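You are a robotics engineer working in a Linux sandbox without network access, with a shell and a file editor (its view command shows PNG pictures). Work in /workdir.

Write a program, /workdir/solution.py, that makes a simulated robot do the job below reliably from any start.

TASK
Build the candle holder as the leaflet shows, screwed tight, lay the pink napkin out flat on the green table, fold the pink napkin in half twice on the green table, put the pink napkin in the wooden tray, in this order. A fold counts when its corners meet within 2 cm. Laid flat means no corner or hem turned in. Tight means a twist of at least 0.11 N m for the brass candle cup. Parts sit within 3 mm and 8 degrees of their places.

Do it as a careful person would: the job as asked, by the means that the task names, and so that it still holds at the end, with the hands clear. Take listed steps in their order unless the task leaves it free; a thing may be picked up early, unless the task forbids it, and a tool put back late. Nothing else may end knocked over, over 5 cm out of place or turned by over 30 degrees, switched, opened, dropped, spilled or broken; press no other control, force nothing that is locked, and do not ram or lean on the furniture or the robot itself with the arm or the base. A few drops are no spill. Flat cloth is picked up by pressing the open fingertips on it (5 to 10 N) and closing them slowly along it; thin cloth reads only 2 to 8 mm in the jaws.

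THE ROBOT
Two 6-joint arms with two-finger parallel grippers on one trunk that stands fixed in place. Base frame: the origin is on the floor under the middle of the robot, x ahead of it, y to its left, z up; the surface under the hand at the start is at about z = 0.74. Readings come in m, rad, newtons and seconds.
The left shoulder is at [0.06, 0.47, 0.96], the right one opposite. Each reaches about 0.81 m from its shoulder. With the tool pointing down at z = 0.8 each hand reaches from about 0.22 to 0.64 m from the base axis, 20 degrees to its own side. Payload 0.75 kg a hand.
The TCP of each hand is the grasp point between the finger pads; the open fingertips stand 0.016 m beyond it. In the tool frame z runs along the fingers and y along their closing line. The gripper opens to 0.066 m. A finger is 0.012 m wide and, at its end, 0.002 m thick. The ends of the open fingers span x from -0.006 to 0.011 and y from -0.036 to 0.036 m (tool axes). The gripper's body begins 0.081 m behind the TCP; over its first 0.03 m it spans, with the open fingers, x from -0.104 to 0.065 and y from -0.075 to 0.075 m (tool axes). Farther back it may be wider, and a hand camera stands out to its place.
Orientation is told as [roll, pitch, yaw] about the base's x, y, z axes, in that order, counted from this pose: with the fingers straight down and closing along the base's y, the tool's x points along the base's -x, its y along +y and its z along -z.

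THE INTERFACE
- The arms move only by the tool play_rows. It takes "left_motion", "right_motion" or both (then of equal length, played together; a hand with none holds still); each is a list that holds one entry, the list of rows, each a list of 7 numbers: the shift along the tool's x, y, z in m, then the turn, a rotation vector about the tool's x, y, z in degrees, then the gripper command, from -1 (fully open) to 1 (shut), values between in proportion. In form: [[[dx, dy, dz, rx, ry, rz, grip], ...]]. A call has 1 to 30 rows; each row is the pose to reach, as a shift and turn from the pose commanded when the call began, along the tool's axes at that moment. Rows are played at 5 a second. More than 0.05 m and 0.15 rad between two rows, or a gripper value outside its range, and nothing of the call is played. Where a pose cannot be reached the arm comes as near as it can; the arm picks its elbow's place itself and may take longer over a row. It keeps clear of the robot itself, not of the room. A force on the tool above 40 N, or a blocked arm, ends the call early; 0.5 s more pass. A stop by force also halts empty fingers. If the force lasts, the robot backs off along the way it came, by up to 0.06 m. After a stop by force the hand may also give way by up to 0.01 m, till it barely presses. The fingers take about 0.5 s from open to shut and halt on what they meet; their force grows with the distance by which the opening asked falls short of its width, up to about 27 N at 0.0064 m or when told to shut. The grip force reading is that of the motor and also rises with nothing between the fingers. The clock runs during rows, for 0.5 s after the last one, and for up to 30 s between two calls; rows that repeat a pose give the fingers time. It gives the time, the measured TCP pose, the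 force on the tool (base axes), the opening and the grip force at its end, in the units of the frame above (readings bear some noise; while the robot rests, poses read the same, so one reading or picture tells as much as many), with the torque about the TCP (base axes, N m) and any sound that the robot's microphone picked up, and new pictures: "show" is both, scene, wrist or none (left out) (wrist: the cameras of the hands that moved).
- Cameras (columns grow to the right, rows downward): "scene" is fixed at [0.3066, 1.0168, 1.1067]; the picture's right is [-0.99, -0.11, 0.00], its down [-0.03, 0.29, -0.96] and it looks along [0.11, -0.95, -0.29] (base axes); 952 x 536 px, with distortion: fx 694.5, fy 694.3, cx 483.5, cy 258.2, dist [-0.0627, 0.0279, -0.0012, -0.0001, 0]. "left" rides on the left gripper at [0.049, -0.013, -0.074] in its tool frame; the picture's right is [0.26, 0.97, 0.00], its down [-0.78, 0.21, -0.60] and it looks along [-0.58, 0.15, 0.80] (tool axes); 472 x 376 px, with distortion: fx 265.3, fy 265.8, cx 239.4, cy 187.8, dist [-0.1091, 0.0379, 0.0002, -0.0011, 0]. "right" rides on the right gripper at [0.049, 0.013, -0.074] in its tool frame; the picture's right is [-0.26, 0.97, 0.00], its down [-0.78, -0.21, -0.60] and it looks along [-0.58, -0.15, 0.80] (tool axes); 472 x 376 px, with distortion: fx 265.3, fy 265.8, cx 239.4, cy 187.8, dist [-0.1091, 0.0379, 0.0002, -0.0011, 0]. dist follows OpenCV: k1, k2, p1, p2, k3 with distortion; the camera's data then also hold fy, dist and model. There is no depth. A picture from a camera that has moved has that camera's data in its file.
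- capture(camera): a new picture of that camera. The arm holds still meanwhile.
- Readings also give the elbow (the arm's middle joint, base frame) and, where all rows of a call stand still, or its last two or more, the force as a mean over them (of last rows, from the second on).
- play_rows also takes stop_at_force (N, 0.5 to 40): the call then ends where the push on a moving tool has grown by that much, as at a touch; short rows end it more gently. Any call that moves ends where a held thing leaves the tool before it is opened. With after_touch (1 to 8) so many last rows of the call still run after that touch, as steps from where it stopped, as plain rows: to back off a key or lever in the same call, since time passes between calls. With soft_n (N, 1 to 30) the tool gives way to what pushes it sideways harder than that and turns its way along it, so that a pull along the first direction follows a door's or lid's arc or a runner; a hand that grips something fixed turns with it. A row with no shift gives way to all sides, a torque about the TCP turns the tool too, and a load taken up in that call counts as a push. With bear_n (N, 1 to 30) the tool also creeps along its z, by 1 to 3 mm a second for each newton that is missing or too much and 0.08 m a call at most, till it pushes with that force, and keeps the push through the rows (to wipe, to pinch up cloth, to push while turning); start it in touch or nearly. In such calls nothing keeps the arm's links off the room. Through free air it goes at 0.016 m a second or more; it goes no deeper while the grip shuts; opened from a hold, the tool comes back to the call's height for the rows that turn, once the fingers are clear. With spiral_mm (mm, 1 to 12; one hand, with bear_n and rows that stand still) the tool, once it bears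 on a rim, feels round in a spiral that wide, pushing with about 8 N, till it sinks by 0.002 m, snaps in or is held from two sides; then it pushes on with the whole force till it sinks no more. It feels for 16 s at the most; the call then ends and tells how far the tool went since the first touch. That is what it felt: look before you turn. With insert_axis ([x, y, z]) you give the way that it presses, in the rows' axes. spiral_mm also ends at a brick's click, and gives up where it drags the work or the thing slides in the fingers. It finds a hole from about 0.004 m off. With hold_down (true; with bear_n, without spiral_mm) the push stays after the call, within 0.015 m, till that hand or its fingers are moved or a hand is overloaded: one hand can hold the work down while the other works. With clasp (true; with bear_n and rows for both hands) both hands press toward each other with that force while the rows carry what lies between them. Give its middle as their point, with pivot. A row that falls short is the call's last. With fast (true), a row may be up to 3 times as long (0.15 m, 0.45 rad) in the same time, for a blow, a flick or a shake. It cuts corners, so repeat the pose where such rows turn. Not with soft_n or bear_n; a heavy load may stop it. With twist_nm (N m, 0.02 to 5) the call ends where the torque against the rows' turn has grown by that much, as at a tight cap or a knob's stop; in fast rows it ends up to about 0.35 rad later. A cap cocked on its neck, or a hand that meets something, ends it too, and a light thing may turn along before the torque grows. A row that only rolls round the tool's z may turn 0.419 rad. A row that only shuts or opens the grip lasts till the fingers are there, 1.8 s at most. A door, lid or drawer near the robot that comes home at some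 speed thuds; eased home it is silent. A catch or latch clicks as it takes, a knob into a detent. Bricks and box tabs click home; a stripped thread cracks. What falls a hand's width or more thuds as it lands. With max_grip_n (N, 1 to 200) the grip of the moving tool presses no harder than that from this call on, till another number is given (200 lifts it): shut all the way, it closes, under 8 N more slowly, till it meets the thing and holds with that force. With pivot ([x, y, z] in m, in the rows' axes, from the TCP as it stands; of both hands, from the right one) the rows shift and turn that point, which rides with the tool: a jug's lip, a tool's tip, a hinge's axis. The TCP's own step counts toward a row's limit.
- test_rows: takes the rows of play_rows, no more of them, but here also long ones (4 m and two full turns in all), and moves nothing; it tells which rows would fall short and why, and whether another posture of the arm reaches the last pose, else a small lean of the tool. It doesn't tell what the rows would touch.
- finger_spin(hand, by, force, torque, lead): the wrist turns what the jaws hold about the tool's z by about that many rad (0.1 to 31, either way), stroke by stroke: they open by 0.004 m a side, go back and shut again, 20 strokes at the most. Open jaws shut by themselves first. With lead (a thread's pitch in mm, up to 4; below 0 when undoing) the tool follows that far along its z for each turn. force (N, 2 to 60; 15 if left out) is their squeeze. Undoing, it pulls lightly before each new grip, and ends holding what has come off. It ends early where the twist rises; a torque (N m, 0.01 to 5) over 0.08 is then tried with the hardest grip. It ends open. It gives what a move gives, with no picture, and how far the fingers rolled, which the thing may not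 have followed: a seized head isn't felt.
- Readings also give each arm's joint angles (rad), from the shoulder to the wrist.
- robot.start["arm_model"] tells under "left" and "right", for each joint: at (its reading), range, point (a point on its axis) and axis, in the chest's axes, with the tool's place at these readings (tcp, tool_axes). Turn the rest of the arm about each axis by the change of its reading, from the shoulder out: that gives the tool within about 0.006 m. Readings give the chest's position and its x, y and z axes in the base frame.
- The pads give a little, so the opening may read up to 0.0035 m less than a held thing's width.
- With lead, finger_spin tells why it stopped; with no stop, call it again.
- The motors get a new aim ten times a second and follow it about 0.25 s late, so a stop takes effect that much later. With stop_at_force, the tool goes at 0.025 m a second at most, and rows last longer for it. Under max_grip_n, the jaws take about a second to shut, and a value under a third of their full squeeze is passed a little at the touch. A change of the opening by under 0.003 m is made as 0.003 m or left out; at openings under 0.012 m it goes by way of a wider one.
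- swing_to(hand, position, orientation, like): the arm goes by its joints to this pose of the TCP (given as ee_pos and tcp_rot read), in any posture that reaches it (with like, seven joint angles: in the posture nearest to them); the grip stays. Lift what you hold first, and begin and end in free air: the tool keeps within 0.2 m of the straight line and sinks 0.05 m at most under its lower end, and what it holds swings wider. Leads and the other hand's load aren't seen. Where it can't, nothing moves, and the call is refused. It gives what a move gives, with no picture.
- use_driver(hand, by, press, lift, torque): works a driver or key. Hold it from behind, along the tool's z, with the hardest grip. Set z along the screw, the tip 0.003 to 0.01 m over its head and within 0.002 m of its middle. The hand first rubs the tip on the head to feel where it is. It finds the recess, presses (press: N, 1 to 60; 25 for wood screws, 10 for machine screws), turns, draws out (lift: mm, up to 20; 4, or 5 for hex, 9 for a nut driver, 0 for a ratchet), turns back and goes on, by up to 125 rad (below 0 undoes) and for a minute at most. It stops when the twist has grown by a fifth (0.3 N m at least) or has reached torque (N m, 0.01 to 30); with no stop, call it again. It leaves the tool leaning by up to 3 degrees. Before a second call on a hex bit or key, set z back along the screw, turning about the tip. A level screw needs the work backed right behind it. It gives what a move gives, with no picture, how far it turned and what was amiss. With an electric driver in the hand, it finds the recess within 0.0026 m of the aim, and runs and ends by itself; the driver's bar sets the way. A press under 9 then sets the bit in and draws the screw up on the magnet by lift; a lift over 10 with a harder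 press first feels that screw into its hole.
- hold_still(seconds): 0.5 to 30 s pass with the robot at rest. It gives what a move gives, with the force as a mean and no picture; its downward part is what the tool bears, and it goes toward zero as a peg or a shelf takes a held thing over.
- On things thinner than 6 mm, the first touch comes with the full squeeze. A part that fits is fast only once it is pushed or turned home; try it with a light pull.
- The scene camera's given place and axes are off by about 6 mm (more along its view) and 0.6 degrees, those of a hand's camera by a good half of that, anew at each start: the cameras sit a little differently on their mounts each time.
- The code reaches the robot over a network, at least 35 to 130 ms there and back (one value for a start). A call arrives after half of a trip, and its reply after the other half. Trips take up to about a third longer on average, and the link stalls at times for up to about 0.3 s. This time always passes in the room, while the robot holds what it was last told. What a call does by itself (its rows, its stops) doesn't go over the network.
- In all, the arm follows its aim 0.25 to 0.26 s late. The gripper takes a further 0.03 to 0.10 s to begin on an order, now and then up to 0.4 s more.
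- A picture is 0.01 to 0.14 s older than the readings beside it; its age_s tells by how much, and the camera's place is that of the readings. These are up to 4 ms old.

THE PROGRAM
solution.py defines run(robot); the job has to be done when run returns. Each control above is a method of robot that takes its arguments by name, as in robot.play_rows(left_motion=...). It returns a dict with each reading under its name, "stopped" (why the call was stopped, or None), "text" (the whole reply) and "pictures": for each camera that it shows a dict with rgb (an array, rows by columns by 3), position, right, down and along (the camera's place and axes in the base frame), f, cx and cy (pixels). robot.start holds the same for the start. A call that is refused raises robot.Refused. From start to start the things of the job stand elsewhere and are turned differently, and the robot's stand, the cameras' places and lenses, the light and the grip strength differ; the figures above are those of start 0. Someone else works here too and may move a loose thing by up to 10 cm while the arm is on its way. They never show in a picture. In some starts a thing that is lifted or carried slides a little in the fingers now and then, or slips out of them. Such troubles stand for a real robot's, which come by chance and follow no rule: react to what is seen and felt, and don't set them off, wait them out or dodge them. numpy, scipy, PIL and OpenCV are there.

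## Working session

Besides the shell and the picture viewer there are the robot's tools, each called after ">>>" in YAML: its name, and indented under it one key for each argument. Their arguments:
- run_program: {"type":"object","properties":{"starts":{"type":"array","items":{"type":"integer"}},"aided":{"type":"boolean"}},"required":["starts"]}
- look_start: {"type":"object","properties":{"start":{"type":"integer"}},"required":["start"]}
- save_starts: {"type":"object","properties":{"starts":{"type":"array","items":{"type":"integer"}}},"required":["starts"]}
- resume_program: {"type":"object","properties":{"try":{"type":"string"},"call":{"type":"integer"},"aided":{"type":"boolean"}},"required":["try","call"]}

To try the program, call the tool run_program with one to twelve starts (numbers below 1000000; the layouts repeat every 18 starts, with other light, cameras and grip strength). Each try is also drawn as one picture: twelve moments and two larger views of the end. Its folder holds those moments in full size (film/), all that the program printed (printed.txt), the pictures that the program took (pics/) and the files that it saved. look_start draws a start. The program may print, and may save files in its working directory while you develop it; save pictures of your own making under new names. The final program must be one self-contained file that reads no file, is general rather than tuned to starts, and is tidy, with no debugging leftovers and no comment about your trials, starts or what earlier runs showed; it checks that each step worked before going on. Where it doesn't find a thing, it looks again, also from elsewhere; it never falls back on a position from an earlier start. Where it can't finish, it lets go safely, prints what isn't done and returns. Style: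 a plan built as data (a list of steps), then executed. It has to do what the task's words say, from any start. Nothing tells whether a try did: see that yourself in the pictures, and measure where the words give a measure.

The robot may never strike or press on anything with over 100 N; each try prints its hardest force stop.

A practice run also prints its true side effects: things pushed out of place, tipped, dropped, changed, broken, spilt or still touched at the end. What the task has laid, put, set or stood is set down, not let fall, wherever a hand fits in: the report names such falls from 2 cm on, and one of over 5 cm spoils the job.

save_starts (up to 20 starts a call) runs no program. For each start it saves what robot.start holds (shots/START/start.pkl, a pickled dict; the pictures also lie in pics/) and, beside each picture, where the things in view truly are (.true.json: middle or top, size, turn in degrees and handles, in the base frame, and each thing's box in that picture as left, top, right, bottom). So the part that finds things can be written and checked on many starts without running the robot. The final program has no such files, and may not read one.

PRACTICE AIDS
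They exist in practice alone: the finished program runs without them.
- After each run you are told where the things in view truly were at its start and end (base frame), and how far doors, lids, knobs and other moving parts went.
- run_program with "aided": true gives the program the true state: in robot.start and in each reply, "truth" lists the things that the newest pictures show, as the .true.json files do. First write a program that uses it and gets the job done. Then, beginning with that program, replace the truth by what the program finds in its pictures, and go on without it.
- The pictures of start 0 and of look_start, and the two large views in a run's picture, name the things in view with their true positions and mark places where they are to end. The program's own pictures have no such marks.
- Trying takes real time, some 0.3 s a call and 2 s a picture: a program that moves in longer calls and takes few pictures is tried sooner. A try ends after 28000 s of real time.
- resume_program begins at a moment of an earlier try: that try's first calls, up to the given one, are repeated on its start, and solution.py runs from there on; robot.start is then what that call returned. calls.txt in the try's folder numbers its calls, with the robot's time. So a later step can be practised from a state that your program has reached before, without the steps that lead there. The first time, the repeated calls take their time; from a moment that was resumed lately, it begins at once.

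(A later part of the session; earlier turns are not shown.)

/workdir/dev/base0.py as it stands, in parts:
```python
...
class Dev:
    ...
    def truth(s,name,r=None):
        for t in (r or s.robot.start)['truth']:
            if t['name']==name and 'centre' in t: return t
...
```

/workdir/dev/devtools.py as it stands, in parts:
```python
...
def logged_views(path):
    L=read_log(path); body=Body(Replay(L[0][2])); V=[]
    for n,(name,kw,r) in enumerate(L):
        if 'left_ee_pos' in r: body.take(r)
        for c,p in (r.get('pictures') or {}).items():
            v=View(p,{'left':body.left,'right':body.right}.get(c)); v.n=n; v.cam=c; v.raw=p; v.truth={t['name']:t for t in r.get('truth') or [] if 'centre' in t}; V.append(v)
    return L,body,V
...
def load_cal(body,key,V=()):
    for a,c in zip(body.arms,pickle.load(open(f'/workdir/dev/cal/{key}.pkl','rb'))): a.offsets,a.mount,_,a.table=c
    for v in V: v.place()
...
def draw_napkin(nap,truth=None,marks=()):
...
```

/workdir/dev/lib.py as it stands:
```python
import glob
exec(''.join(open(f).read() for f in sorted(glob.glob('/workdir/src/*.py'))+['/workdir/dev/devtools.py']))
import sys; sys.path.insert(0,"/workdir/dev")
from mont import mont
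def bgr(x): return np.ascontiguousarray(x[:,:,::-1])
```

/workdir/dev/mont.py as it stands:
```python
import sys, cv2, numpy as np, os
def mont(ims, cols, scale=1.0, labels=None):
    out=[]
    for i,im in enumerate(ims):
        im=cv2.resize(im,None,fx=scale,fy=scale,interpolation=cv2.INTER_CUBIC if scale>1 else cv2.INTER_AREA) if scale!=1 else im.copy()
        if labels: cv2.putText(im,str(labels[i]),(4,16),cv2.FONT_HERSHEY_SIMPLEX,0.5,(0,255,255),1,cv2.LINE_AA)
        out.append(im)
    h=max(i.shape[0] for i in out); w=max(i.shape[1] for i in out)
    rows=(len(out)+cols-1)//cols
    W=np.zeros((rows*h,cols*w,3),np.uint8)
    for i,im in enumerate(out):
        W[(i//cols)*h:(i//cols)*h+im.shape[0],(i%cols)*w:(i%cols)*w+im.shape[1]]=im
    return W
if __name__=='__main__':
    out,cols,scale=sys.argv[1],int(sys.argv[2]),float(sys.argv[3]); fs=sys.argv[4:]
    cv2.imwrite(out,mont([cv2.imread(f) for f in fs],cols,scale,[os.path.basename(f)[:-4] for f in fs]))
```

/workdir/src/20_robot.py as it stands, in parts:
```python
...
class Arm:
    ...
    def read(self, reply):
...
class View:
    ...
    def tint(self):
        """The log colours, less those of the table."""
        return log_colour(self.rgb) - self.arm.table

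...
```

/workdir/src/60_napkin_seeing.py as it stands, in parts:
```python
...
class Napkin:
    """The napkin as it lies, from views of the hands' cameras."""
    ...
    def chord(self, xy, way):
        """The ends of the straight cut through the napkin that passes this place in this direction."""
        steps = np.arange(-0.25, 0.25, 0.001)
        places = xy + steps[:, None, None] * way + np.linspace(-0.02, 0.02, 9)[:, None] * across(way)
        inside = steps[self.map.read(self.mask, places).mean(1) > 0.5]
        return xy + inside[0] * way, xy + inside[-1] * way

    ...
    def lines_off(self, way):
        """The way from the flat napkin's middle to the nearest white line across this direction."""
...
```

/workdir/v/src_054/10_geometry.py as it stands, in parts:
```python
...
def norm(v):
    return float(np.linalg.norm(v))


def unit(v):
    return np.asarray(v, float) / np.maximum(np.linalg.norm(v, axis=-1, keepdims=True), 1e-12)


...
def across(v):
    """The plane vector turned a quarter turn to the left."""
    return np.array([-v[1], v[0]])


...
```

```bash
cd /workdir; cat > dev/l1.py <<'E'
"""lines_off on the flat looks of a batch"""
exec(open('/workdir/dev/lib.py').read())
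import re
for run in sys.argv[1:]:
    key=run.split('start')[1]; T=open(f'/workdir/runs/{run}/dev.txt').read().split('\n')
    ns=[int(T[i-1].split()[1]) for i,l in enumerate(T) if l=='W STEP fold the napkin in half' and T[i-1].startswith('LOOK')]
    if not ns: continue
    L,b,V=logged_views('/workdir/runs/'+run); load_cal(b,key,V)
    for n in ns:
        vs=[v for v in V if v.arm and v.n in (n-1,n)]
        nap=Napkin(vs,np.mean(vs[-1].truth['pink napkin']['own_corners'],0)[:2])
        q=nap.quad; line=unit(q[0]+q[3]-q[1]-q[2]); c=np.array(vs[-1].truth['pink napkin']['own_corners'])[:,:2]
        print(run,n,[round(1000*nap.lines_off(w),1) for w in (-across(line),line)],'own axes',[[int(round(unit(c[k]-c[0])@w)) for w in (-across(line),line)] for k in (1,3)])
E
(python3 dev/l1.py 054_start{4,22,40,58,76,94} & python3 dev/l1.py 054_start{112,130,11,29,47,1}; wait) 2>&1 | sort
```

```text
054_start1 90 [np.float64(-1.5), np.float64(2.7)] own axes [[-1, 0], [0, 1]]
054_start11 82 [np.float64(-0.6), np.float64(-2.5)] own axes [[0, -1], [-1, 0]]
054_start112 65 [np.float64(0.2), np.float64(1.4)] own axes [[0, -1], [-1, 0]]
054_start130 55 [np.float64(-0.6), np.float64(-0.4)] own axes [[0, -1], [-1, 0]]
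054_start22 53 [np.float64(-0.4), np.float64(-0.7)] own axes [[0, -1], [-1, 0]]
054_start4 53 [np.float64(-0.4), np.float64(-0.3)] own axes [[0, -1], [-1, 0]]
054_start40 60 [np.float64(-0.6), np.float64(-0.1)] own axes [[0, -1], [-1, 0]]
054_start47 113 [np.float64(-1.4), np.float64(-0.4)] own axes [[0, -1], [-1, 0]]
054_start58 43 [np.float64(-0.6), np.float64(-1.1)] own axes [[0, -1], [-1, 0]]
054_start76 55 [np.float64(-0.8), np.float64(-0.4)] own axes [[0, -1], [-1, 0]]
054_start94 58 [np.float64(-1.1), np.float64(-4.1)] own axes [[0, -1], [-1, 0]]
```

```bash
cd /workdir; cat > dev/l2.py <<'E'
exec(open('/workdir/dev/lib.py').read())
ims=[]
for run,n in [('054_start4',53),('054_start40',60),('054_start94',58)]:
    key=run.split('start')[1]
    L,b,V=logged_views('/workdir/runs/'+run); load_cal(b,key,V)
    vs=[v for v in V if v.arm and v.n in (n-1,n)]
    t=vs[-1].truth['pink napkin']
    nap=Napkin(vs,np.mean(t['own_corners'],0)[:2],0.2)
    ims.append(cv2.resize(draw_napkin(nap,t),None,fx=1.4,fy=1.4))
    q=nap.quad; line=unit(q[0]+q[3]-q[1]-q[2])
    for way in (-across(line),line):
        shares=np.linspace(0,1,320,endpoint=False); P=0
        for aside in np.linspace(-0.12,0.12,25):
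            a,z=nap.chord(nap.centre+aside*across(way),way)
            P=P-np.clip(nap.map.read(nap.map.tint[...,0],a+np.outer(shares,z-a)),0.15,0.55)/25
        pk=[i for i in range(3,317) if P[i]==P[max(0,i-12):i+13].max()]
        print(run,round(norm(z-a)*1000),pk)
cv2.imwrite('/workdir/v/a.png',np.hstack(ims))
E
python3 dev/l2.py
```

```text
054_start4 316 [40, 80, 120, 160, 200, 239, 278]
054_start4 327 [41, 80, 119, 157, 201, 240, 278, 316]
054_start40 318 [40, 80, 120, 160, 199, 239, 277]
054_start40 326 [41, 80, 118, 163, 202, 240, 278, 316]
054_start94 315 [40, 79, 119, 159, 198, 238, 278]
054_start94 323 [40, 76, 114, 152, 198, 238, 277, 316]
```

View /workdir/v/a.png

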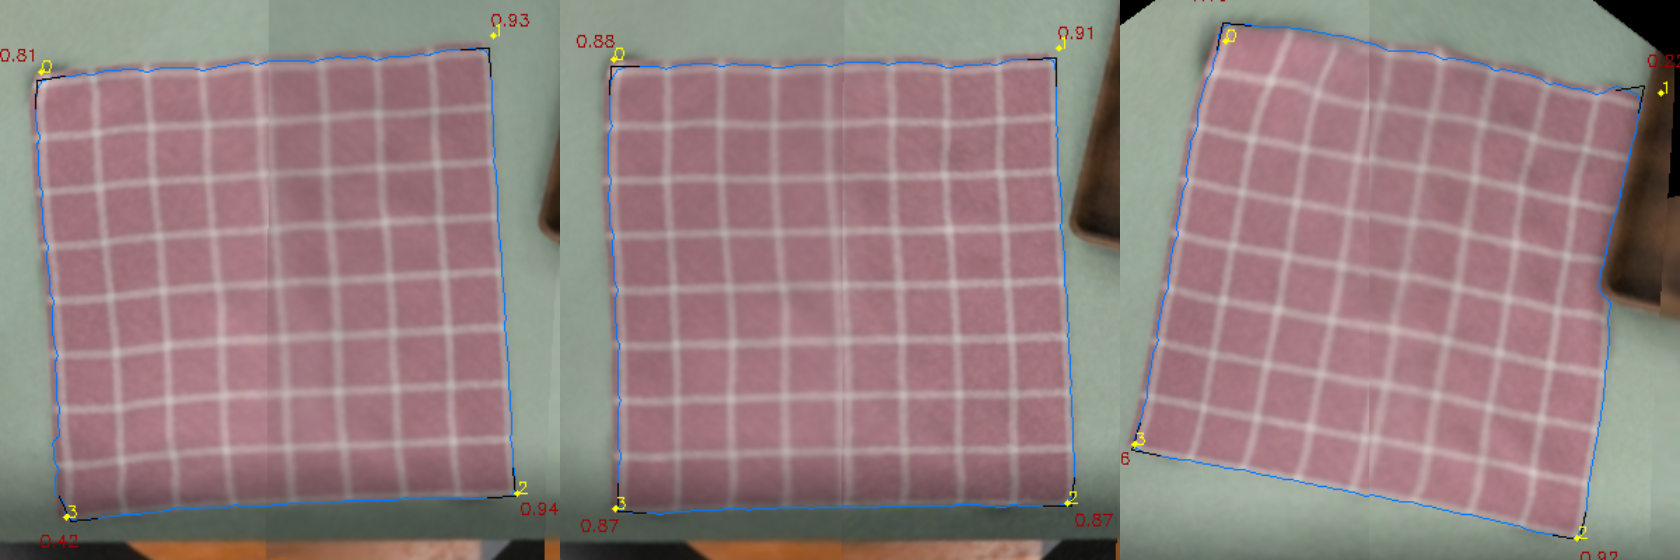

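```bash
cd /workdir; cat > dev/l3.py <<'E'
exec(open('/workdir/dev/lib.py').read())
ims=[]
run='054_start4'; key=run.split('start')[1]
L,b,V=logged_views('/workdir/runs/'+run); load_cal(b,key,V)
for n in (56,57,80,81,84,85):
    v=[v for v in V if v.n==n and v.arm][0]
    ims.append(cv2.resize(bgr(v.rgb),None,fx=1.25,fy=1.25,interpolation=cv2.INTER_CUBIC))
cv2.imwrite('/workdir/v/a.png',np.vstack([np.hstack(ims[:3]),np.hstack(ims[3:])]))
E
python3 dev/l3.py
```

```text
(no output)
```

View /workdir/v/a.png

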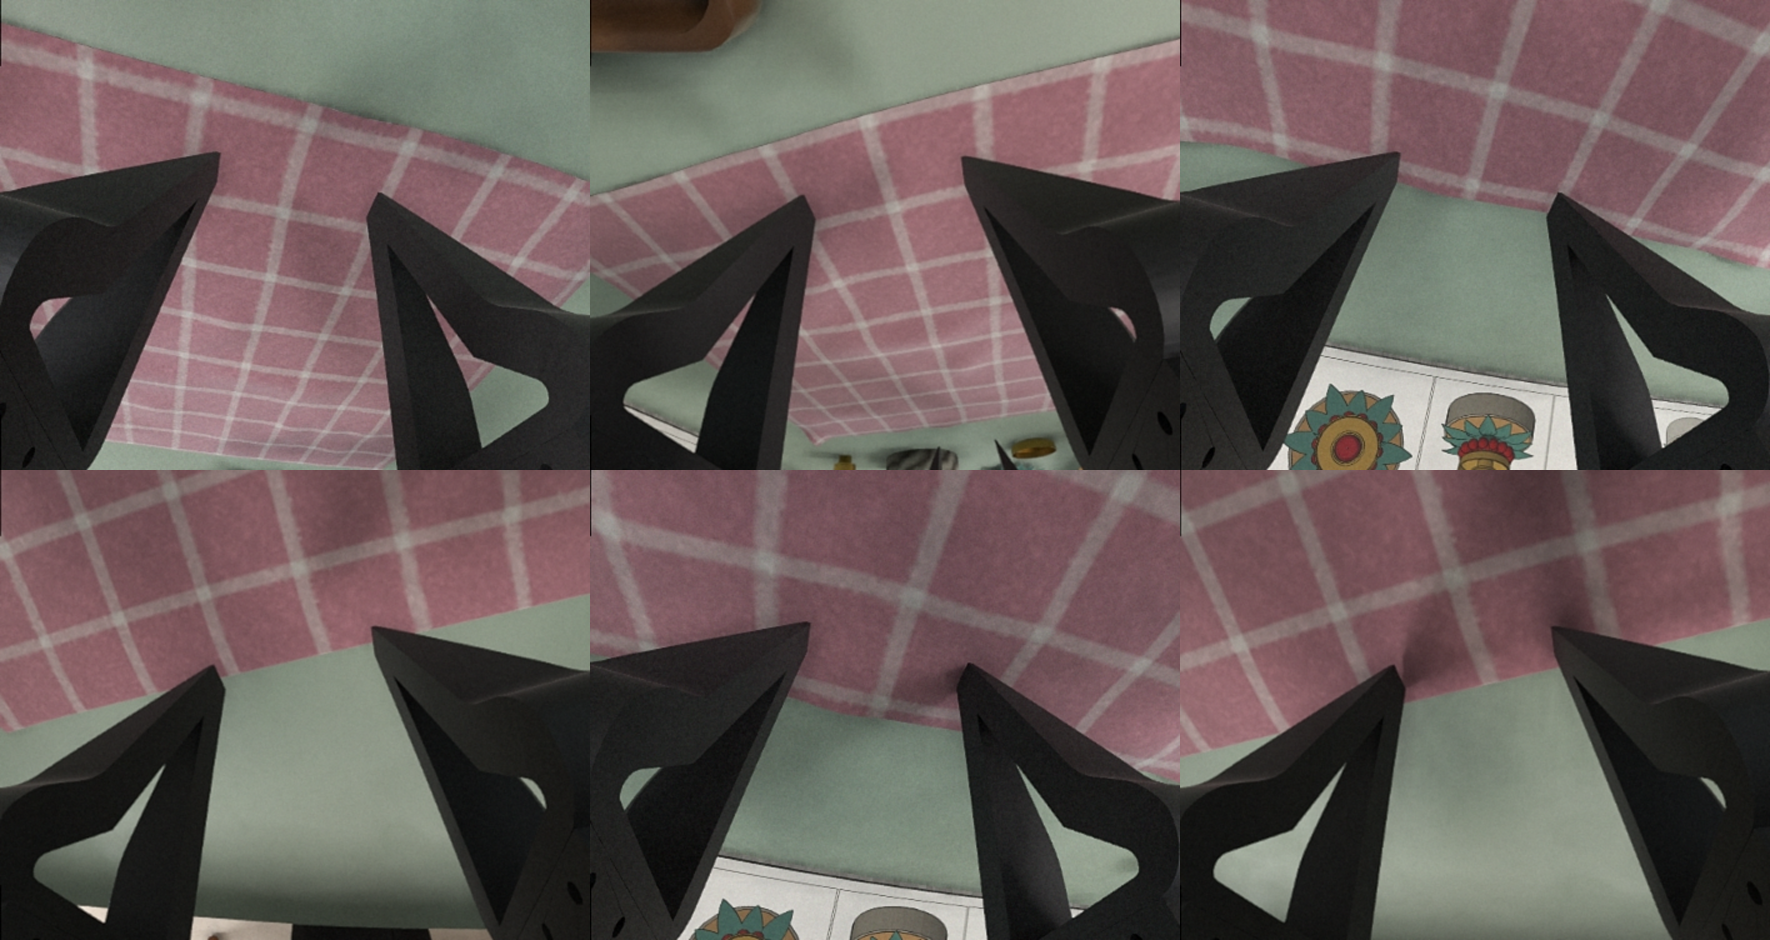

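```bash
cd /workdir; cat src/55_holder.py
```

```text
# --------------------------------------------------------------------------------------------
# Building the candle holder
# --------------------------------------------------------------------------------------------

class Builder:
    """The left hand's work on the candle holder."""

    def __init__(self, body, room):
        self.body, self.room, self.arm = body, room, body.left
        self.held = None        # the part in the fingers
        self.middle = None      # the middle of its underside, in tool axes
        self.axis = None        # and its axis
        self.level = 0.0        # how much higher than it is the holder's place feels to the hand

    def go(self, *path, **options):
        return self.body.go(self.arm, *path, **options)

    def over(self, xy, height, rot):
        """The pose near this orientation that has the fingertips at this height over a place."""
        return self.arm.reaching(at(xy, height), rot) or (at(xy, height) - TIP * rot[:, 2], rot)

    def fly(self, pose, **options):
        """Take the empty hand over everything on the table to a pose."""
        height = max(height for _, _, height in self.room.things()) + 0.035
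        here = self.arm.pose
        if norm(pose[0][:2] - here[0][:2]) > 0.02 or norm(turn_of(pose[1] @ here[1].T)) > 0.3:
            if self.arm.tip[2] < TABLE_Z + height - 0.01:
                self.go(self.over(self.arm.tip, height, here[1]))
            self.body.travel({self.arm: raised(pose, max(0, TABLE_Z + height + TIP - pose[0][2]))}, **options)
        self.go(pose, **options)

    def crowding(self, part, pos, rot):
        """For poses with the fingers round a part: how hemmed in the hand is; infinite where it cannot go."""
        arm = self.arm
        outward = 0.015 * unit((pos - arm.shoulder) * [1, 1, 0])
        hand = [hand_box((pos, rot)), Box(pos + rot @ [0.003, 0, 0], rot, (0.012, part.gap / 2 + 0.008, TIP)),
                Box(pos + rot @ [0, 0, -0.05], rot, (0.03, part.gap / 2 + 0.022, 0.034))]
        open_to_it = arm.reaches(pos, rot) & arm.reaches(pos + outward + 0.04 * UP, rot) & (hand[0].gap(TABLE) > 0)
        cost = np.where(open_to_it, 0.1 * arm.wrist(pos, rot)[:, 5] ** 2, np.inf)
        for box in self.room.boxes(part):
            cost += 400 * np.maximum(0.012 - np.min([own.gap(box) for own in hand], 0), 0)
        return cost

    def grasp_pose(self, part, xy, view=None):
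        """The most upright pose that has the fingertips down round a standing part, clear of its neighbours."""
        yaws, leans = np.meshgrid(np.radians(np.arange(-90, 91, 10)), np.arange(-10, 17) * 0.05)
        rot = np.array([attitude(self.arm.bearing(xy) + yaw, lean) for yaw, lean in zip(yaws.flat, leans.flat)])
        pos = at(xy, part.ledge + 0.005) - rot @ [0.001, 0, TIP - 0.005]
        cost = self.crowding(part, pos, rot) + 6 * np.abs(leans).ravel()
        if view and part.ledge == 0:
            tips = [at(xy) + rot @ [x, y * part.gap / 2, 0] for x in (-0.008, 0, 0.012) for y in (-1.1, -0.9, 0.9, 1.1)]
            cost += 3 * view.sample(is_cloth(view.tint).astype(np.float32), np.array(tips)).mean(0)
        return cheapest(cost, pos, rot, "the " + part.name + " is out of reach")

    def search(self, part):
        """Look for a part over the whole left half of the table."""
        views = []
        for x, y, yaw in ((0.28, 0.40, -0.3), (0.42, 0.42, -1.0), (0.42, 0.25, -0.2), (0.30, 0.18, -0.6), (0.36, 0.05, 0.2)):
            self.fly(self.over((x, y), 0.22, attitude(yaw)), grip=-1)
            views.append(self.body.view(self.arm))
        xy, fit = find_part(views, part.patch, (0.48, 0.22), 0.38, 0.003, others=self.room.others(part))
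        say("W search", part.name, xy, fit)
        if fit < 0.3:
            raise Again("the " + part.name + " is not to be seen")
        self.room.places[part] = xy

    def sight(self, part):
        """Hover over a part until it is seen standing right under the hand. Returns the pose to take it in."""
        view, others = None, self.room.others(part)
        for _ in range(8):
            xy = self.room.places[part]
            rot = self.grasp_pose(part, xy, view)[1]
            self.fly(self.over(xy, 0.11, rot), grip=-1)
            view = self.body.view(self.arm)
            found, fit = find_part([view], part.patch, xy, 0.015, others=others)
            if fit < 0.5:
                found, fit = find_part([view], part.patch, xy, 0.12, 0.002, others=others)
            axis = UP
            if fit > 0.35 and part.profile:
                found, axis, fit = find_stance(view, part, found, others)
            say("W sight", part.name, found, axis[2], round(fit, 2), true_of(self.body, part) - np.r_[found, 0])
            if fit < 0.35:
                self.search(part)
                continue
            self.room.places[part] = found
            pose = self.grasp_pose(part, found, view)
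            if norm(found - xy) < 0.012 and axis[2] == 0:
                self.stand_up(part, found, axis)
            elif norm(found - xy) < 0.012 and norm(turn_of(pose[1] @ rot.T)) < 0.4:
                return pose
        raise Again("the " + part.name + " is not where it was seen")

    def sink(self, pose, heights):
        """Come down to a pose by these heights over it, mending the hand's drift at each."""
        for height in heights:
            self.body.follow({self.arm: [between(self.arm.pose, raised(pose, height), 0.6), raised(pose, height)]})
        for _ in range(3):
            if norm((pose[0] - self.arm.pos)[:2]) > 0.0009:
                self.body.follow({self.arm: [raised(pose, heights[-1])]})

    def shut(self, part):
        """Shut the fingers on a part. Tells whether it is in them; if not, they open again."""
        arm = self.arm
        self.body.still([arm], [grip_for(width) for width in np.linspace(arm.width, part.width - 0.003, 4)[1:]] + [1])
        say("W grip", part.name, arm.width, arm.force)
        if not -0.005 < arm.width - part.width < 0.003:
            self.body.still([arm], [grip_for(part.gap)])
            return False
        self.held = part
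        return True

    def close_on(self, part, pose, above, hold, foot, axis):
        """From above a pose, feel for its ledge with the fingertips, rise by hold and grip the part."""
        arm, body = self.arm, self.body
        body.still([arm], [grip_for(part.gap)])
        self.sink(pose, [above - 0.005])
        self.go(raised(pose, 0.003), speed=0.05)
        body.follow({arm: [raised(pose, -0.001)] * 2}, press=2.0)
        level = arm.pos[2] - pose[0][2]
        say("W touch", part.name, arm.pos - pose[0], arm.force)
        if level > 0.007:
            self.go(raised(pose, above))
            raise Again("a finger came down on something beside the " + part.name)
        body.follow({arm: [raised(pose, level + hold * share) for share in (0, 0.4, 0.8, 1, 1, 1)]})
        if hold > 0.005:
            body.settle({arm: raised(pose, level + hold)}, within=0.0015, tries=2)
        self.note_hold(foot + level * UP, axis)
        if not self.shut(part):
            raise Again("the " + part.name + " is not in the fingers")

    def note_hold(self, foot, axis):
        """Note how a part with this underside and axis sits between the fingers."""
        self.axis = unit(self.arm.rot.T @ axis * [1, 0, 1])
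        self.middle = self.arm.rot.T @ (foot - self.arm.pos) * [1, 0, 1]

    def take(self, part):
        """Find a part and grip it where it stands."""
        pose, seen = self.sight(part), self.room.places[part]
        above = part.height - part.ledge + 0.012
        self.go(raised(pose, above), grip=-1)
        view = self.body.view(self.arm)
        xy, fit = find_stance(view, part, seen, self.room.others(part))[::2] if part.profile else find_part([view], part, seen, 0.012)
        say("W near", part.name, xy, round(fit, 2), xy - seen, true_of(self.body, part) - np.r_[xy, 0])
        if fit < 0.3 or norm(xy - seen) > 0.008:
            raise Again("the " + part.name + " has moved")
        self.close_on(part, (pose[0] + np.r_[xy - seen, 0], pose[1]), above, part.hold - part.ledge, at(xy), UP)
        if part is CUP:
            self.centre_grip()

    def centre_grip(self):
        """Grip the part anew where it stands, if it sits so near an edge of the pads that it could spring out."""
        arm, part, seen = self.arm, self.held, self.see_held()
        off, foot = (seen - self.middle)[0], arm.pos + arm.rot @ seen
        if abs(off) > 0.003:
            self.held = None
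            self.body.still([arm], [grip_for(part.gap)])
            self.body.settle({arm: (arm.pos + off * arm.rot[:, 0] * [1, 1, 0], arm.rot)}, tries=2)
            self.note_hold(foot, UP)
            if not self.shut(part):
                raise Again("the " + part.name + " is not in the fingers")

    def stand_up(self, part, xy, axis):
        """Grip a part that has fallen over aslant from its top end, and set it down upright.

        Where the wrist cannot lean that way, grip it from above and only lay it crosswise to the arm.
        """
        arm = self.arm
        ways = [(way, lean) for way in (1, -1) for lean in (0, 0.65, 0.7, 0.75, 0.8, 0.85, 0.9, 0.95)]
        rot = np.array([attitude(heading(-way * axis), way * lean) for way, lean in ways])
        grasp = at(xy, part.radius) + axis * (part.hold + 0.005 - part.height / 2)
        lowest = np.minimum(0.008 * rot[:, 2, :1], -0.002 * rot[:, 2, :1])
        pos = grasp - rot[:, :, 2] * (TIP + (part.radius + lowest) / rot[:, 2, 2:])
        cost = self.crowding(part, pos, rot) + [4 * abs(lean - 0.8 - 0.1 * way) for way, lean in ways]
        pose = cheapest(cost, pos, rot, "the " + part.name + " lies out of reach")
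        self.fly(raised(pose, 0.045), grip=-1)
        seen, pointing, fit = find_stance(self.body.view(arm), part, xy, self.room.others(part))
        say("W lying", part.name, seen, pointing, fit, seen - xy, pose[1][:, 2])
        if norm(seen - xy) > 0.01 or pointing @ axis < 0.9:
            raise Again("the " + part.name + " does not lie as it seemed to")
        self.close_on(part, (pose[0] + np.r_[seen - xy, 0], pose[1]), 0.045, 0.0005, at(seen, part.radius) - axis * part.height / 2, axis)
        if pose[1][2, 2] < -0.99:
            spot = self.spots_near(part)[0]
            crosswise = arm.pos[2] * UP + np.r_[spot, 0], attitude(arm.bearing(spot) + math.copysign(math.pi / 2, arm.q[5]))
            height = max(height for _, _, height in self.room.things(part)) + 0.015
            self.carry(raised(arm.pose, height), raised(crosswise, height), crosswise, speed=0.1)
            self.room.places[part] = spot
            self.let_go()
        else:
            self.put_aside()

    def held_at(self):
        return self.arm.pos + self.arm.rot @ self.middle

    def see_held(self):
        """Where the held part seems to sit in the fingers, in tool axes."""
        thought = self.held_at()
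        xy, fit = find_part([self.body.view(self.arm)], self.held, thought, 0.012, 0.0004, thought[2] - TABLE_Z)
        say("W hand", self.held.name, self.arm.rot.T @ np.r_[xy - thought[:2], 0], round(fit, 2))
        if fit < 0.3:
            raise Again("the " + self.held.name + " sits askew in the fingers")
        return self.middle + self.arm.rot.T @ np.r_[xy - thought[:2], 0] * [1, 0, 1]

    def holding(self, xy, base, yaw):
        """The pose that has the held part upright, with its underside at this height over a place."""
        rot = attitude(yaw)
        swing = np.cross(rot @ self.axis, UP)
        rot = turn(unit(swing) * math.asin(norm(swing))) @ rot
        return at(xy, base) - rot @ self.middle, rot

    def check_held(self):
        if self.arm.width < self.held.width - 0.005:
            part, self.held = self.held, None
            self.room.places[FOOT if part in self.room.built else part] = self.held_at()[:2]
            raise Again("the " + part.name + " has slipped out")

    def carry(self, *path, **options):
        """Move with the held part, and make sure that it is still there."""
        for _ in range(3):
            stopped = self.go(*path, **options)
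            self.check_held()
            if not stopped:
                return
            path = path[-1:]
        raise Again("the arm is held up")

    def bring(self, xy, base, yaw):
        """Carry the held part over whatever is in the way, to a height over a place."""
        arm, part, start = self.arm, self.held, self.held_at()
        radius = COLLAR.radius if part in self.room.built else max(part.radius, 0.045)
        line = np.linspace(start[:2], xy, 30)
        height = max([0.012] + [height + 0.012 for place, own, height in self.room.things(part)
                                if np.linalg.norm(line - place, axis=1).min() < own + radius])
        path = [self.holding(start, height, yaw_of(arm.rot)), self.holding(xy, height, yaw)]
        if (arm.rot @ self.axis)[2] > 0.9 and arm.follows(*path):
            self.carry(path[0], speed=0.08)
            self.carry(path[1], self.holding(xy, base, yaw), speed=0.15)
            return
        height = max(height for _, _, height in self.room.things()) + 0.04
        self.carry(raised(arm.pose, height), speed=0.1)
        self.body.travel({arm: self.holding(xy, height, yaw)}, speed=0.15)
        self.check_held()
        self.carry(self.holding(xy, height, yaw), self.holding(xy, base, yaw), speed=0.1)

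    def let_go(self):
        """Open the fingers a little and lift them off the part."""
        arm, part = self.arm, self.held
        self.body.follow({arm: [arm.pose] * 2})
        self.body.still([arm], [grip_for(width) for width in np.linspace(part.width, part.gap, 3)])
        self.held = None
        self.go(raised(arm.pose, part.height - part.hold + 0.015), speed=0.08)

    def put(self, spots):
        """Set the held part down at one of these spots, the earlier the better. Returns the table's felt height."""
        arm, part = self.arm, self.held
        yaws = np.radians(np.arange(-180, 180, 20))
        poses = [self.holding(xy, 0, arm.bearing(xy) + yaw) for xy in spots for yaw in yaws]
        pos, rot = map(np.array, zip(*poses))
        cost = self.crowding(part, pos, rot) + 0.03 * np.repeat(np.arange(len(spots)), len(yaws))
        pos, rot = cheapest(cost + 0.1 * np.abs(arm.wrist(pos, rot)[:, 5] - arm.q[5]), pos, rot, "no free spot is in reach")
        xy, yaw = (pos + rot @ self.middle)[:2], yaw_of(rot)
        self.bring(xy, 0.012, yaw)
        self.carry(self.holding(xy, 0.002, yaw), speed=0.03)
        self.body.follow({arm: [self.holding(xy, -0.002, yaw)] * 2}, press=2.0)
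        place = self.held_at()
        say("W put", part.name, place, arm.force, rot[:, 2])
        self.room.places[FOOT if part in self.room.built else part] = place[:2]
        self.let_go()
        return place[2] - TABLE_Z

    def spots_near(self, part):
        here, radius = self.held_at()[:2], COLLAR.radius if part in self.room.built else max(part.radius, 0.045)
        return self.room.free_spots(self.arm, part, radius, lambda xy: -np.linalg.norm(xy - here, axis=1))

    def put_aside(self):
        self.put(self.spots_near(self.held))

    def sites(self, part):
        """Spots for the holder: as far from the napkin's side of the table as there is room."""
        here = self.room.places[FOOT]
        return self.room.free_spots(self.arm, part, COLLAR.radius, lambda xy: xy[:, 1] - 0.25 * np.linalg.norm(xy - here, axis=1))

    def set_foot(self):
        self.take(FOOT)
        self.level = self.put(self.sites(FOOT))
        self.room.built.append(FOOT)

    def find_stud(self, part):
        """Find the stud by a part on it, from opposite sides so that the errors of the views cancel."""
        arm, base = self.arm, part.seat + self.level
        for _ in range(3):
            xy, views = self.room.places[FOOT], []
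            self.fly(self.over(xy, max(0.105, base + part.height + 0.02), attitude(arm.bearing(xy) + math.pi / 2)), grip=-1)
            for swing in (0, math.pi):
                if swing:
                    self.body.roll(arm, swing)
                views.append(self.body.view(arm))
            (a, fit_a), (b, fit_b) = (find_part([view], part, xy, 0.02, 0.0005, base) for view in views)
            say("W stack", part.name, (a + b) / 2, a - b, round(min(fit_a, fit_b), 2), true_of(self.body, part) - np.r_[(a + b) / 2, 0])
            if min(fit_a, fit_b) > 0.5 and norm(a - b) < 0.008 and norm(a + b - 2 * xy) < 0.025:
                self.room.places[FOOT] = (a + b) / 2
                return True
            xy, fit = find_part(views, part, xy, 0.13, 0.002, base)
            if fit < 0.4 or part not in self.room.built:
                return False
            self.room.places[FOOT] = xy
        return False

    def look_at_holder(self):
        """Find the holder anew, by the uppermost of its broad parts."""
        if not self.find_stud([part for part in self.room.built if not part.profile][-1]):
            raise Again("the holder is not to be seen")

    def holder_is_below(self):
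        """Whether the holder shows past the held part."""
        part, covers = (COLLAR, (is_red, is_brass)) if COLLAR in self.room.built else (FOOT, (is_teal,))
        xy, fit = find_part([self.body.view(self.arm)], part, self.room.places[FOOT], 0.01, 0.002, part.seat + self.level, covers)
        say("W check", xy - self.room.places[FOOT], round(fit, 2))
        return fit > 0.25

    def over_stud(self, part):
        return norm(self.room.places[part] - self.room.places[FOOT]) < 0.01

    def enter(self, part, rim):
        """Take a part to the holder and start it over the stud's top or into the cup's mouth, at the height rim."""
        arm, body = self.arm, self.body
        self.take(part)
        if self.axis[2] > -0.999:
            self.put_aside()
            self.take(part)
        seen = self.see_held()
        if part is not CANDLE:      # too little of it shows between the fingers
            self.middle = seen
        xy, start, rim = self.room.places[FOOT], self.held_at()[:2], rim + self.level
        yaw = arm.bearing(xy)
        self.bring(xy + min(0.11, norm(start - xy)) * unit(start - xy), rim + 0.02, yaw)
        if norm(self.see_held() - seen) > (0.009 if part is CANDLE else 0.003):
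            raise Again("the " + part.name + " has shifted in the fingers")
        self.carry(self.holding(xy, rim + 0.02, yaw), speed=0.12)
        if not self.holder_is_below():
            raise Again("the holder has moved")
        pose = self.holding(xy, rim, yaw)
        self.sink(pose, [0.012, 0.007, 0.004])
        self.check_held()
        body.view(arm)
        say("W above", "true off", true_of(body, part) - true_of(body, FOOT) - np.r_[self.held_at()[:2] - xy, self.held_at()[2] - TABLE_Z - self.level], "believed", self.held_at() - at(xy, rim))
        self.carry(raised(pose, -0.006), speed=0.02, rest=1)
        say("W tried", self.held_at() - at(xy, rim), arm.force)
        if self.held_at()[2] > TABLE_Z + rim - 0.003:
            body.still([arm], [1] * 5, bear_n=5, spiral_mm=4)
            say("W spiral", self.held_at() - at(xy, rim), arm.force)
        off = self.held_at() - at(xy, rim)
        if off[2] > -0.003 or norm(off[:2]) > 0.009 or (part is CUP and off[2] < -0.011):
            self.carry(raised(pose, 0.025), speed=0.05)
            raise Again("the " + part.name + " does not go on")

    def seat(self, part, rim):
        """Put a part on the holder, lower it until it rests, and see that it sits there."""
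        if not self.over_stud(part):
            self.enter(part, rim)
            xy, yaw = self.held_at()[:2], yaw_of(self.arm.rot)
            self.carry(self.holding(xy, part.seat + self.level + 0.002, yaw), speed=0.04)
            self.body.follow({self.arm: [self.holding(xy, part.seat + self.level - 0.001, yaw)] * 2}, press=2.0)
            level = self.held_at()[2] - TABLE_Z - part.seat
            say("W seat", part.name, round(level - self.level, 4), round(level, 4), self.arm.force)
            if level - self.level > 0.006:
                self.carry(self.holding(xy, rim + self.level + 0.025, yaw), speed=0.04)
                raise Again("the " + part.name + " does not come to rest in its place")
            self.room.places[FOOT] = self.room.places[part] = self.held_at()[:2]
            self.level = level
            self.let_go()
        if not self.find_stud(part):
            self.search(part)
            raise Again("the " + part.name + " is not in its place")
        self.room.built.append(part)

    def thread(self, part):
        self.seat(part, FOOT.height)

    def stand_candle(self):
        self.seat(CANDLE, CUP.seat + CUP.height)

    def bear_down(self, force):
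        self.body.follow({self.arm: [self.arm.pose] * 2}, press=force)

    def grip_cup(self, xy):
        """With open fingers round the cup on its stud, take hold of it well above the dish."""
        pose = at(xy, self.level + CUP.seat + 0.002 + CUP.hold + TIP), attitude(yaw_of(self.arm.rot))
        self.body.settle({self.arm: pose}, tries=2)
        if self.shut(CUP):
            return
        self.look_at_holder()
        if norm(self.room.places[FOOT] - xy) > 0.008:
            self.room.places[CUP] = self.room.places[FOOT]
            raise Again("the holder has moved")
        self.search(CUP)
        raise Again("the candle cup has left the stud")

    def screw_cup(self):
        """Screw the cup down, bearing on it so that the foot does not turn along, until the twist is high."""
        arm, body, turned, slipped = self.arm, self.body, 0.0, 0
        if self.over_stud(CUP):
            xy = self.room.places[FOOT]
            self.fly(self.over(xy, 0.105, attitude(arm.bearing(xy))), grip=grip_for(CUP.gap))
            self.grip_cup(xy)
            turned = 8.0
        else:
            self.enter(CUP, FOOT.height)
        for _ in range(18):
            if arm.q[5] < -1.7:
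                self.held, xy = None, arm.pos[:2]
                self.room.places[FOOT] = self.room.places[CUP] = xy
                self.bear_down(0)
                body.still([arm], [grip_for(CUP.width + 0.01)] * 2)
                body.roll(arm, arm.q[5] - 2.6)
                self.grip_cup(xy)
            self.bear_down(6 if turned < 17 else 9)
            before = arm.q[5]
            stopped = body.roll(arm, min(2.2, arm.q[5] + 2.1), 0.12, twist_nm=0.08)
            turned += before - arm.q[5]
            body.view(arm)
            say("W turn", round(turned, 2), arm.torque[2], arm.force[2], round(arm.tip[2] - TABLE_Z, 4), true_of(body, CUP), [body.robot.truth[n]["yaw"] for n in ("birch foot", "brass candle cup")])
            if stopped and turned > 8:
                self.bear_down(10)
                stopped = body.roll(arm, 0.45, 0.03, twist_nm=0.16)
                body.view(arm)
                say("W tight", bool(stopped), arm.torque[2], arm.force[2], [body.robot.truth[n]["yaw"] for n in ("birch foot", "brass candle cup")])
                slipped += turned > 17
                if (stopped or slipped == 3) and abs(arm.width - CUP.width) < 0.005:
                    break
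        else:
            self.let_go()
            raise Failed("the candle cup does not get tight")
        self.bear_down(0)
        self.room.places[FOOT] = arm.pos[:2]
        self.room.built.append(CUP)
        self.note_hold(at(arm.pos, self.level), UP)

    def clear_holder(self):
        """Move the holder by its cup if that leaves more room for the napkin, and let go of it."""
        if self.held:
            sites = self.sites(CUP)
            if sites[0][1] > self.room.places[FOOT][1] + 0.03:
                self.level = self.put(sites)
            else:
                self.let_go()
        self.look_at_holder()

    def recover(self):
        """After a mishap, set down what is held and make sure where the holder stands."""
        if self.held:
            self.put_aside()
        if self.room.built and not any(self.over_stud(part) for part in PARTS if part not in self.room.built):
            self.look_at_holder()
```

```bash
cd /workdir; sed -n 165,240p src/30_calibration.py; grep -n "say(" src/30_calibration.py
```

```text
            places[i], turns[i] = pos + x[play[i]][:3], turn(x[play[i]][3:]) @ rot
            slope[i, :, own[i]] = np.c_[twists[:, :6], np.eye(6, 3) @ tool, twists[:, 6:]]
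            slope[i, :, play[i]] = np.eye(6)
        slope = slope.reshape(6 * count, -1)
        sight = np.einsum("nij,nj->ni", turns[seen_in], rays)
        sideways = np.eye(3) - sight[:, :, None] * sight[:, None, :]
        far = np.ones(len(rays))
        for _ in range(2):
            scaled = sideways * (weight / far ** 2)[:, None, None]
            pull = summed(np.einsum("nij,nj->ni", scaled, places[seen_in]), spot_of, len(tracks))
            spots = np.linalg.solve(summed(scaled, spot_of, len(tracks)) + 1e-7 * np.eye(3), pull[..., None])[..., 0]
            line = spots[spot_of] - places[seen_in]
            far = np.maximum(np.linalg.norm(line, axis=1), 0.05)
        line = line / far[:, None]
        miss = (line - sight) * focal
        error = np.linalg.norm(miss, axis=1)
        weight = 1 / (1 + (error / max(0.5, 8 * 0.6 ** step)) ** 2)
        by_spot = (np.eye(3) - line[:, :, None] * line[:, None, :]) * (focal / far)[:, None, None]
        by_view = np.concatenate([-by_spot, cross_matrices(sight) * focal], 2)
        trust = 4 * weight[:, None, None]
        view_t, spot_t = trust * by_view.transpose(0, 2, 1), trust * by_spot.transpose(0, 2, 1)
        link = np.zeros((count, 6, len(tracks), 3))
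        link[seen_in, :, spot_of, :] = view_t @ by_spot
        give = np.linalg.inv(summed(spot_t @ by_spot, spot_of, len(tracks)) + np.eye(3))
        passed = np.einsum("aitj,tjk->aitk", link, give).reshape(6 * count, -1)
        stiff = -passed @ link.reshape(6 * count, -1).T
        for i, block in enumerate(summed(view_t @ by_view, seen_in, count)):
            stiff[6 * i:6 * i + 6, 6 * i:6 * i + 6] += block
        push = (summed(view_t @ miss[..., None], seen_in, count).ravel()
                - passed @ summed(spot_t @ miss[..., None], spot_of, len(tracks)).ravel())
        stiff = slope.T @ stiff @ slope + np.diag(spread ** -2)
        x = x - np.linalg.solve(stiff, slope.T @ push + (x - expected) / spread ** 2)
    unsure = np.sqrt(np.diag(np.linalg.inv(stiff)))
    for k, arm in enumerate(arms):
        arm.offsets, arm.mount = x[12 * k:12 * k + 12].reshape(2, 6)
    for view in views:
        view.place()
    good = summed((error > 1.0).astype(float), spot_of, len(tracks)) == 0
    return spots[good], float((error < 1.0).mean()), [unsure[12 * k + 1:12 * k + 6].max() for k in range(len(arms))]


# Poses for the first look round: x, y (mirrored for the right hand), height, yaw and lean.
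SURVEY = [((0.28, 0.27, 0.30, 0.0, 0.0), (0.28, 0.27, 0.30, -0.2, 0.0)),
          ((0.30, 0.47, 0.27, -0.5, 0.0), (0.36, 0.42, 0.27, -1.0, 0.0)),
          ((0.46, 0.46, 0.20, -1.2, 0.0), (0.48, 0.33, 0.20, -1.3, 0.0)),
          ((0.45, 0.30, 0.17, -0.3, 0.35), None),
          ((0.42, 0.10, 0.17, 0.7, 0.0), None),
          ((0.40, 0.00, 0.18, -0.5, 0.45), None),
          ((0.33, 0.15, 0.23, -0.7, 0.0), None),
          ((0.32, 0.36, 0.26, 0.1, 0.0), (0.33, 0.12, 0.23, -0.7, 0.0)),
          (None, (0.40, 0.00, 0.18, -0.5, 0.45)),
          (None, (0.40, -0.05, 0.20, -0.9, 0.6)),
          (None, (0.40, 0.10, 0.18, 0.1, 0.0))]


def park_pose(arm):
    return at((0.30, 0.42 * arm.side), 0.27), attitude(-0.2 * arm.side)


def calibrate(body):
    """Look round with both hands and find the errors of their readings. Returns the views and spots."""
    views = []
    for stops in SURVEY:
        goals = {arm: [(at((stop[0], stop[1] * arm.side), stop[2]), attitude(stop[3] * arm.side, stop[4]))]
                 for arm, stop in zip(body.arms, stops) if stop}
        body.move(goals, grip=-1, rest=2)
        views += [body.view(arm) for arm in goals]
    body.move({arm: [park_pose(arm)] for arm in body.arms})
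    for arm in body.arms:
        own = [view for view in views if view.arm is arm]
        arm.mount[:3] = fit_mount(own)
        arm.table = table_colour(own)
    spots, share, unsure = adjust(views, find_tracks(views), body.arms)
    return views, spots, share, unsure
```

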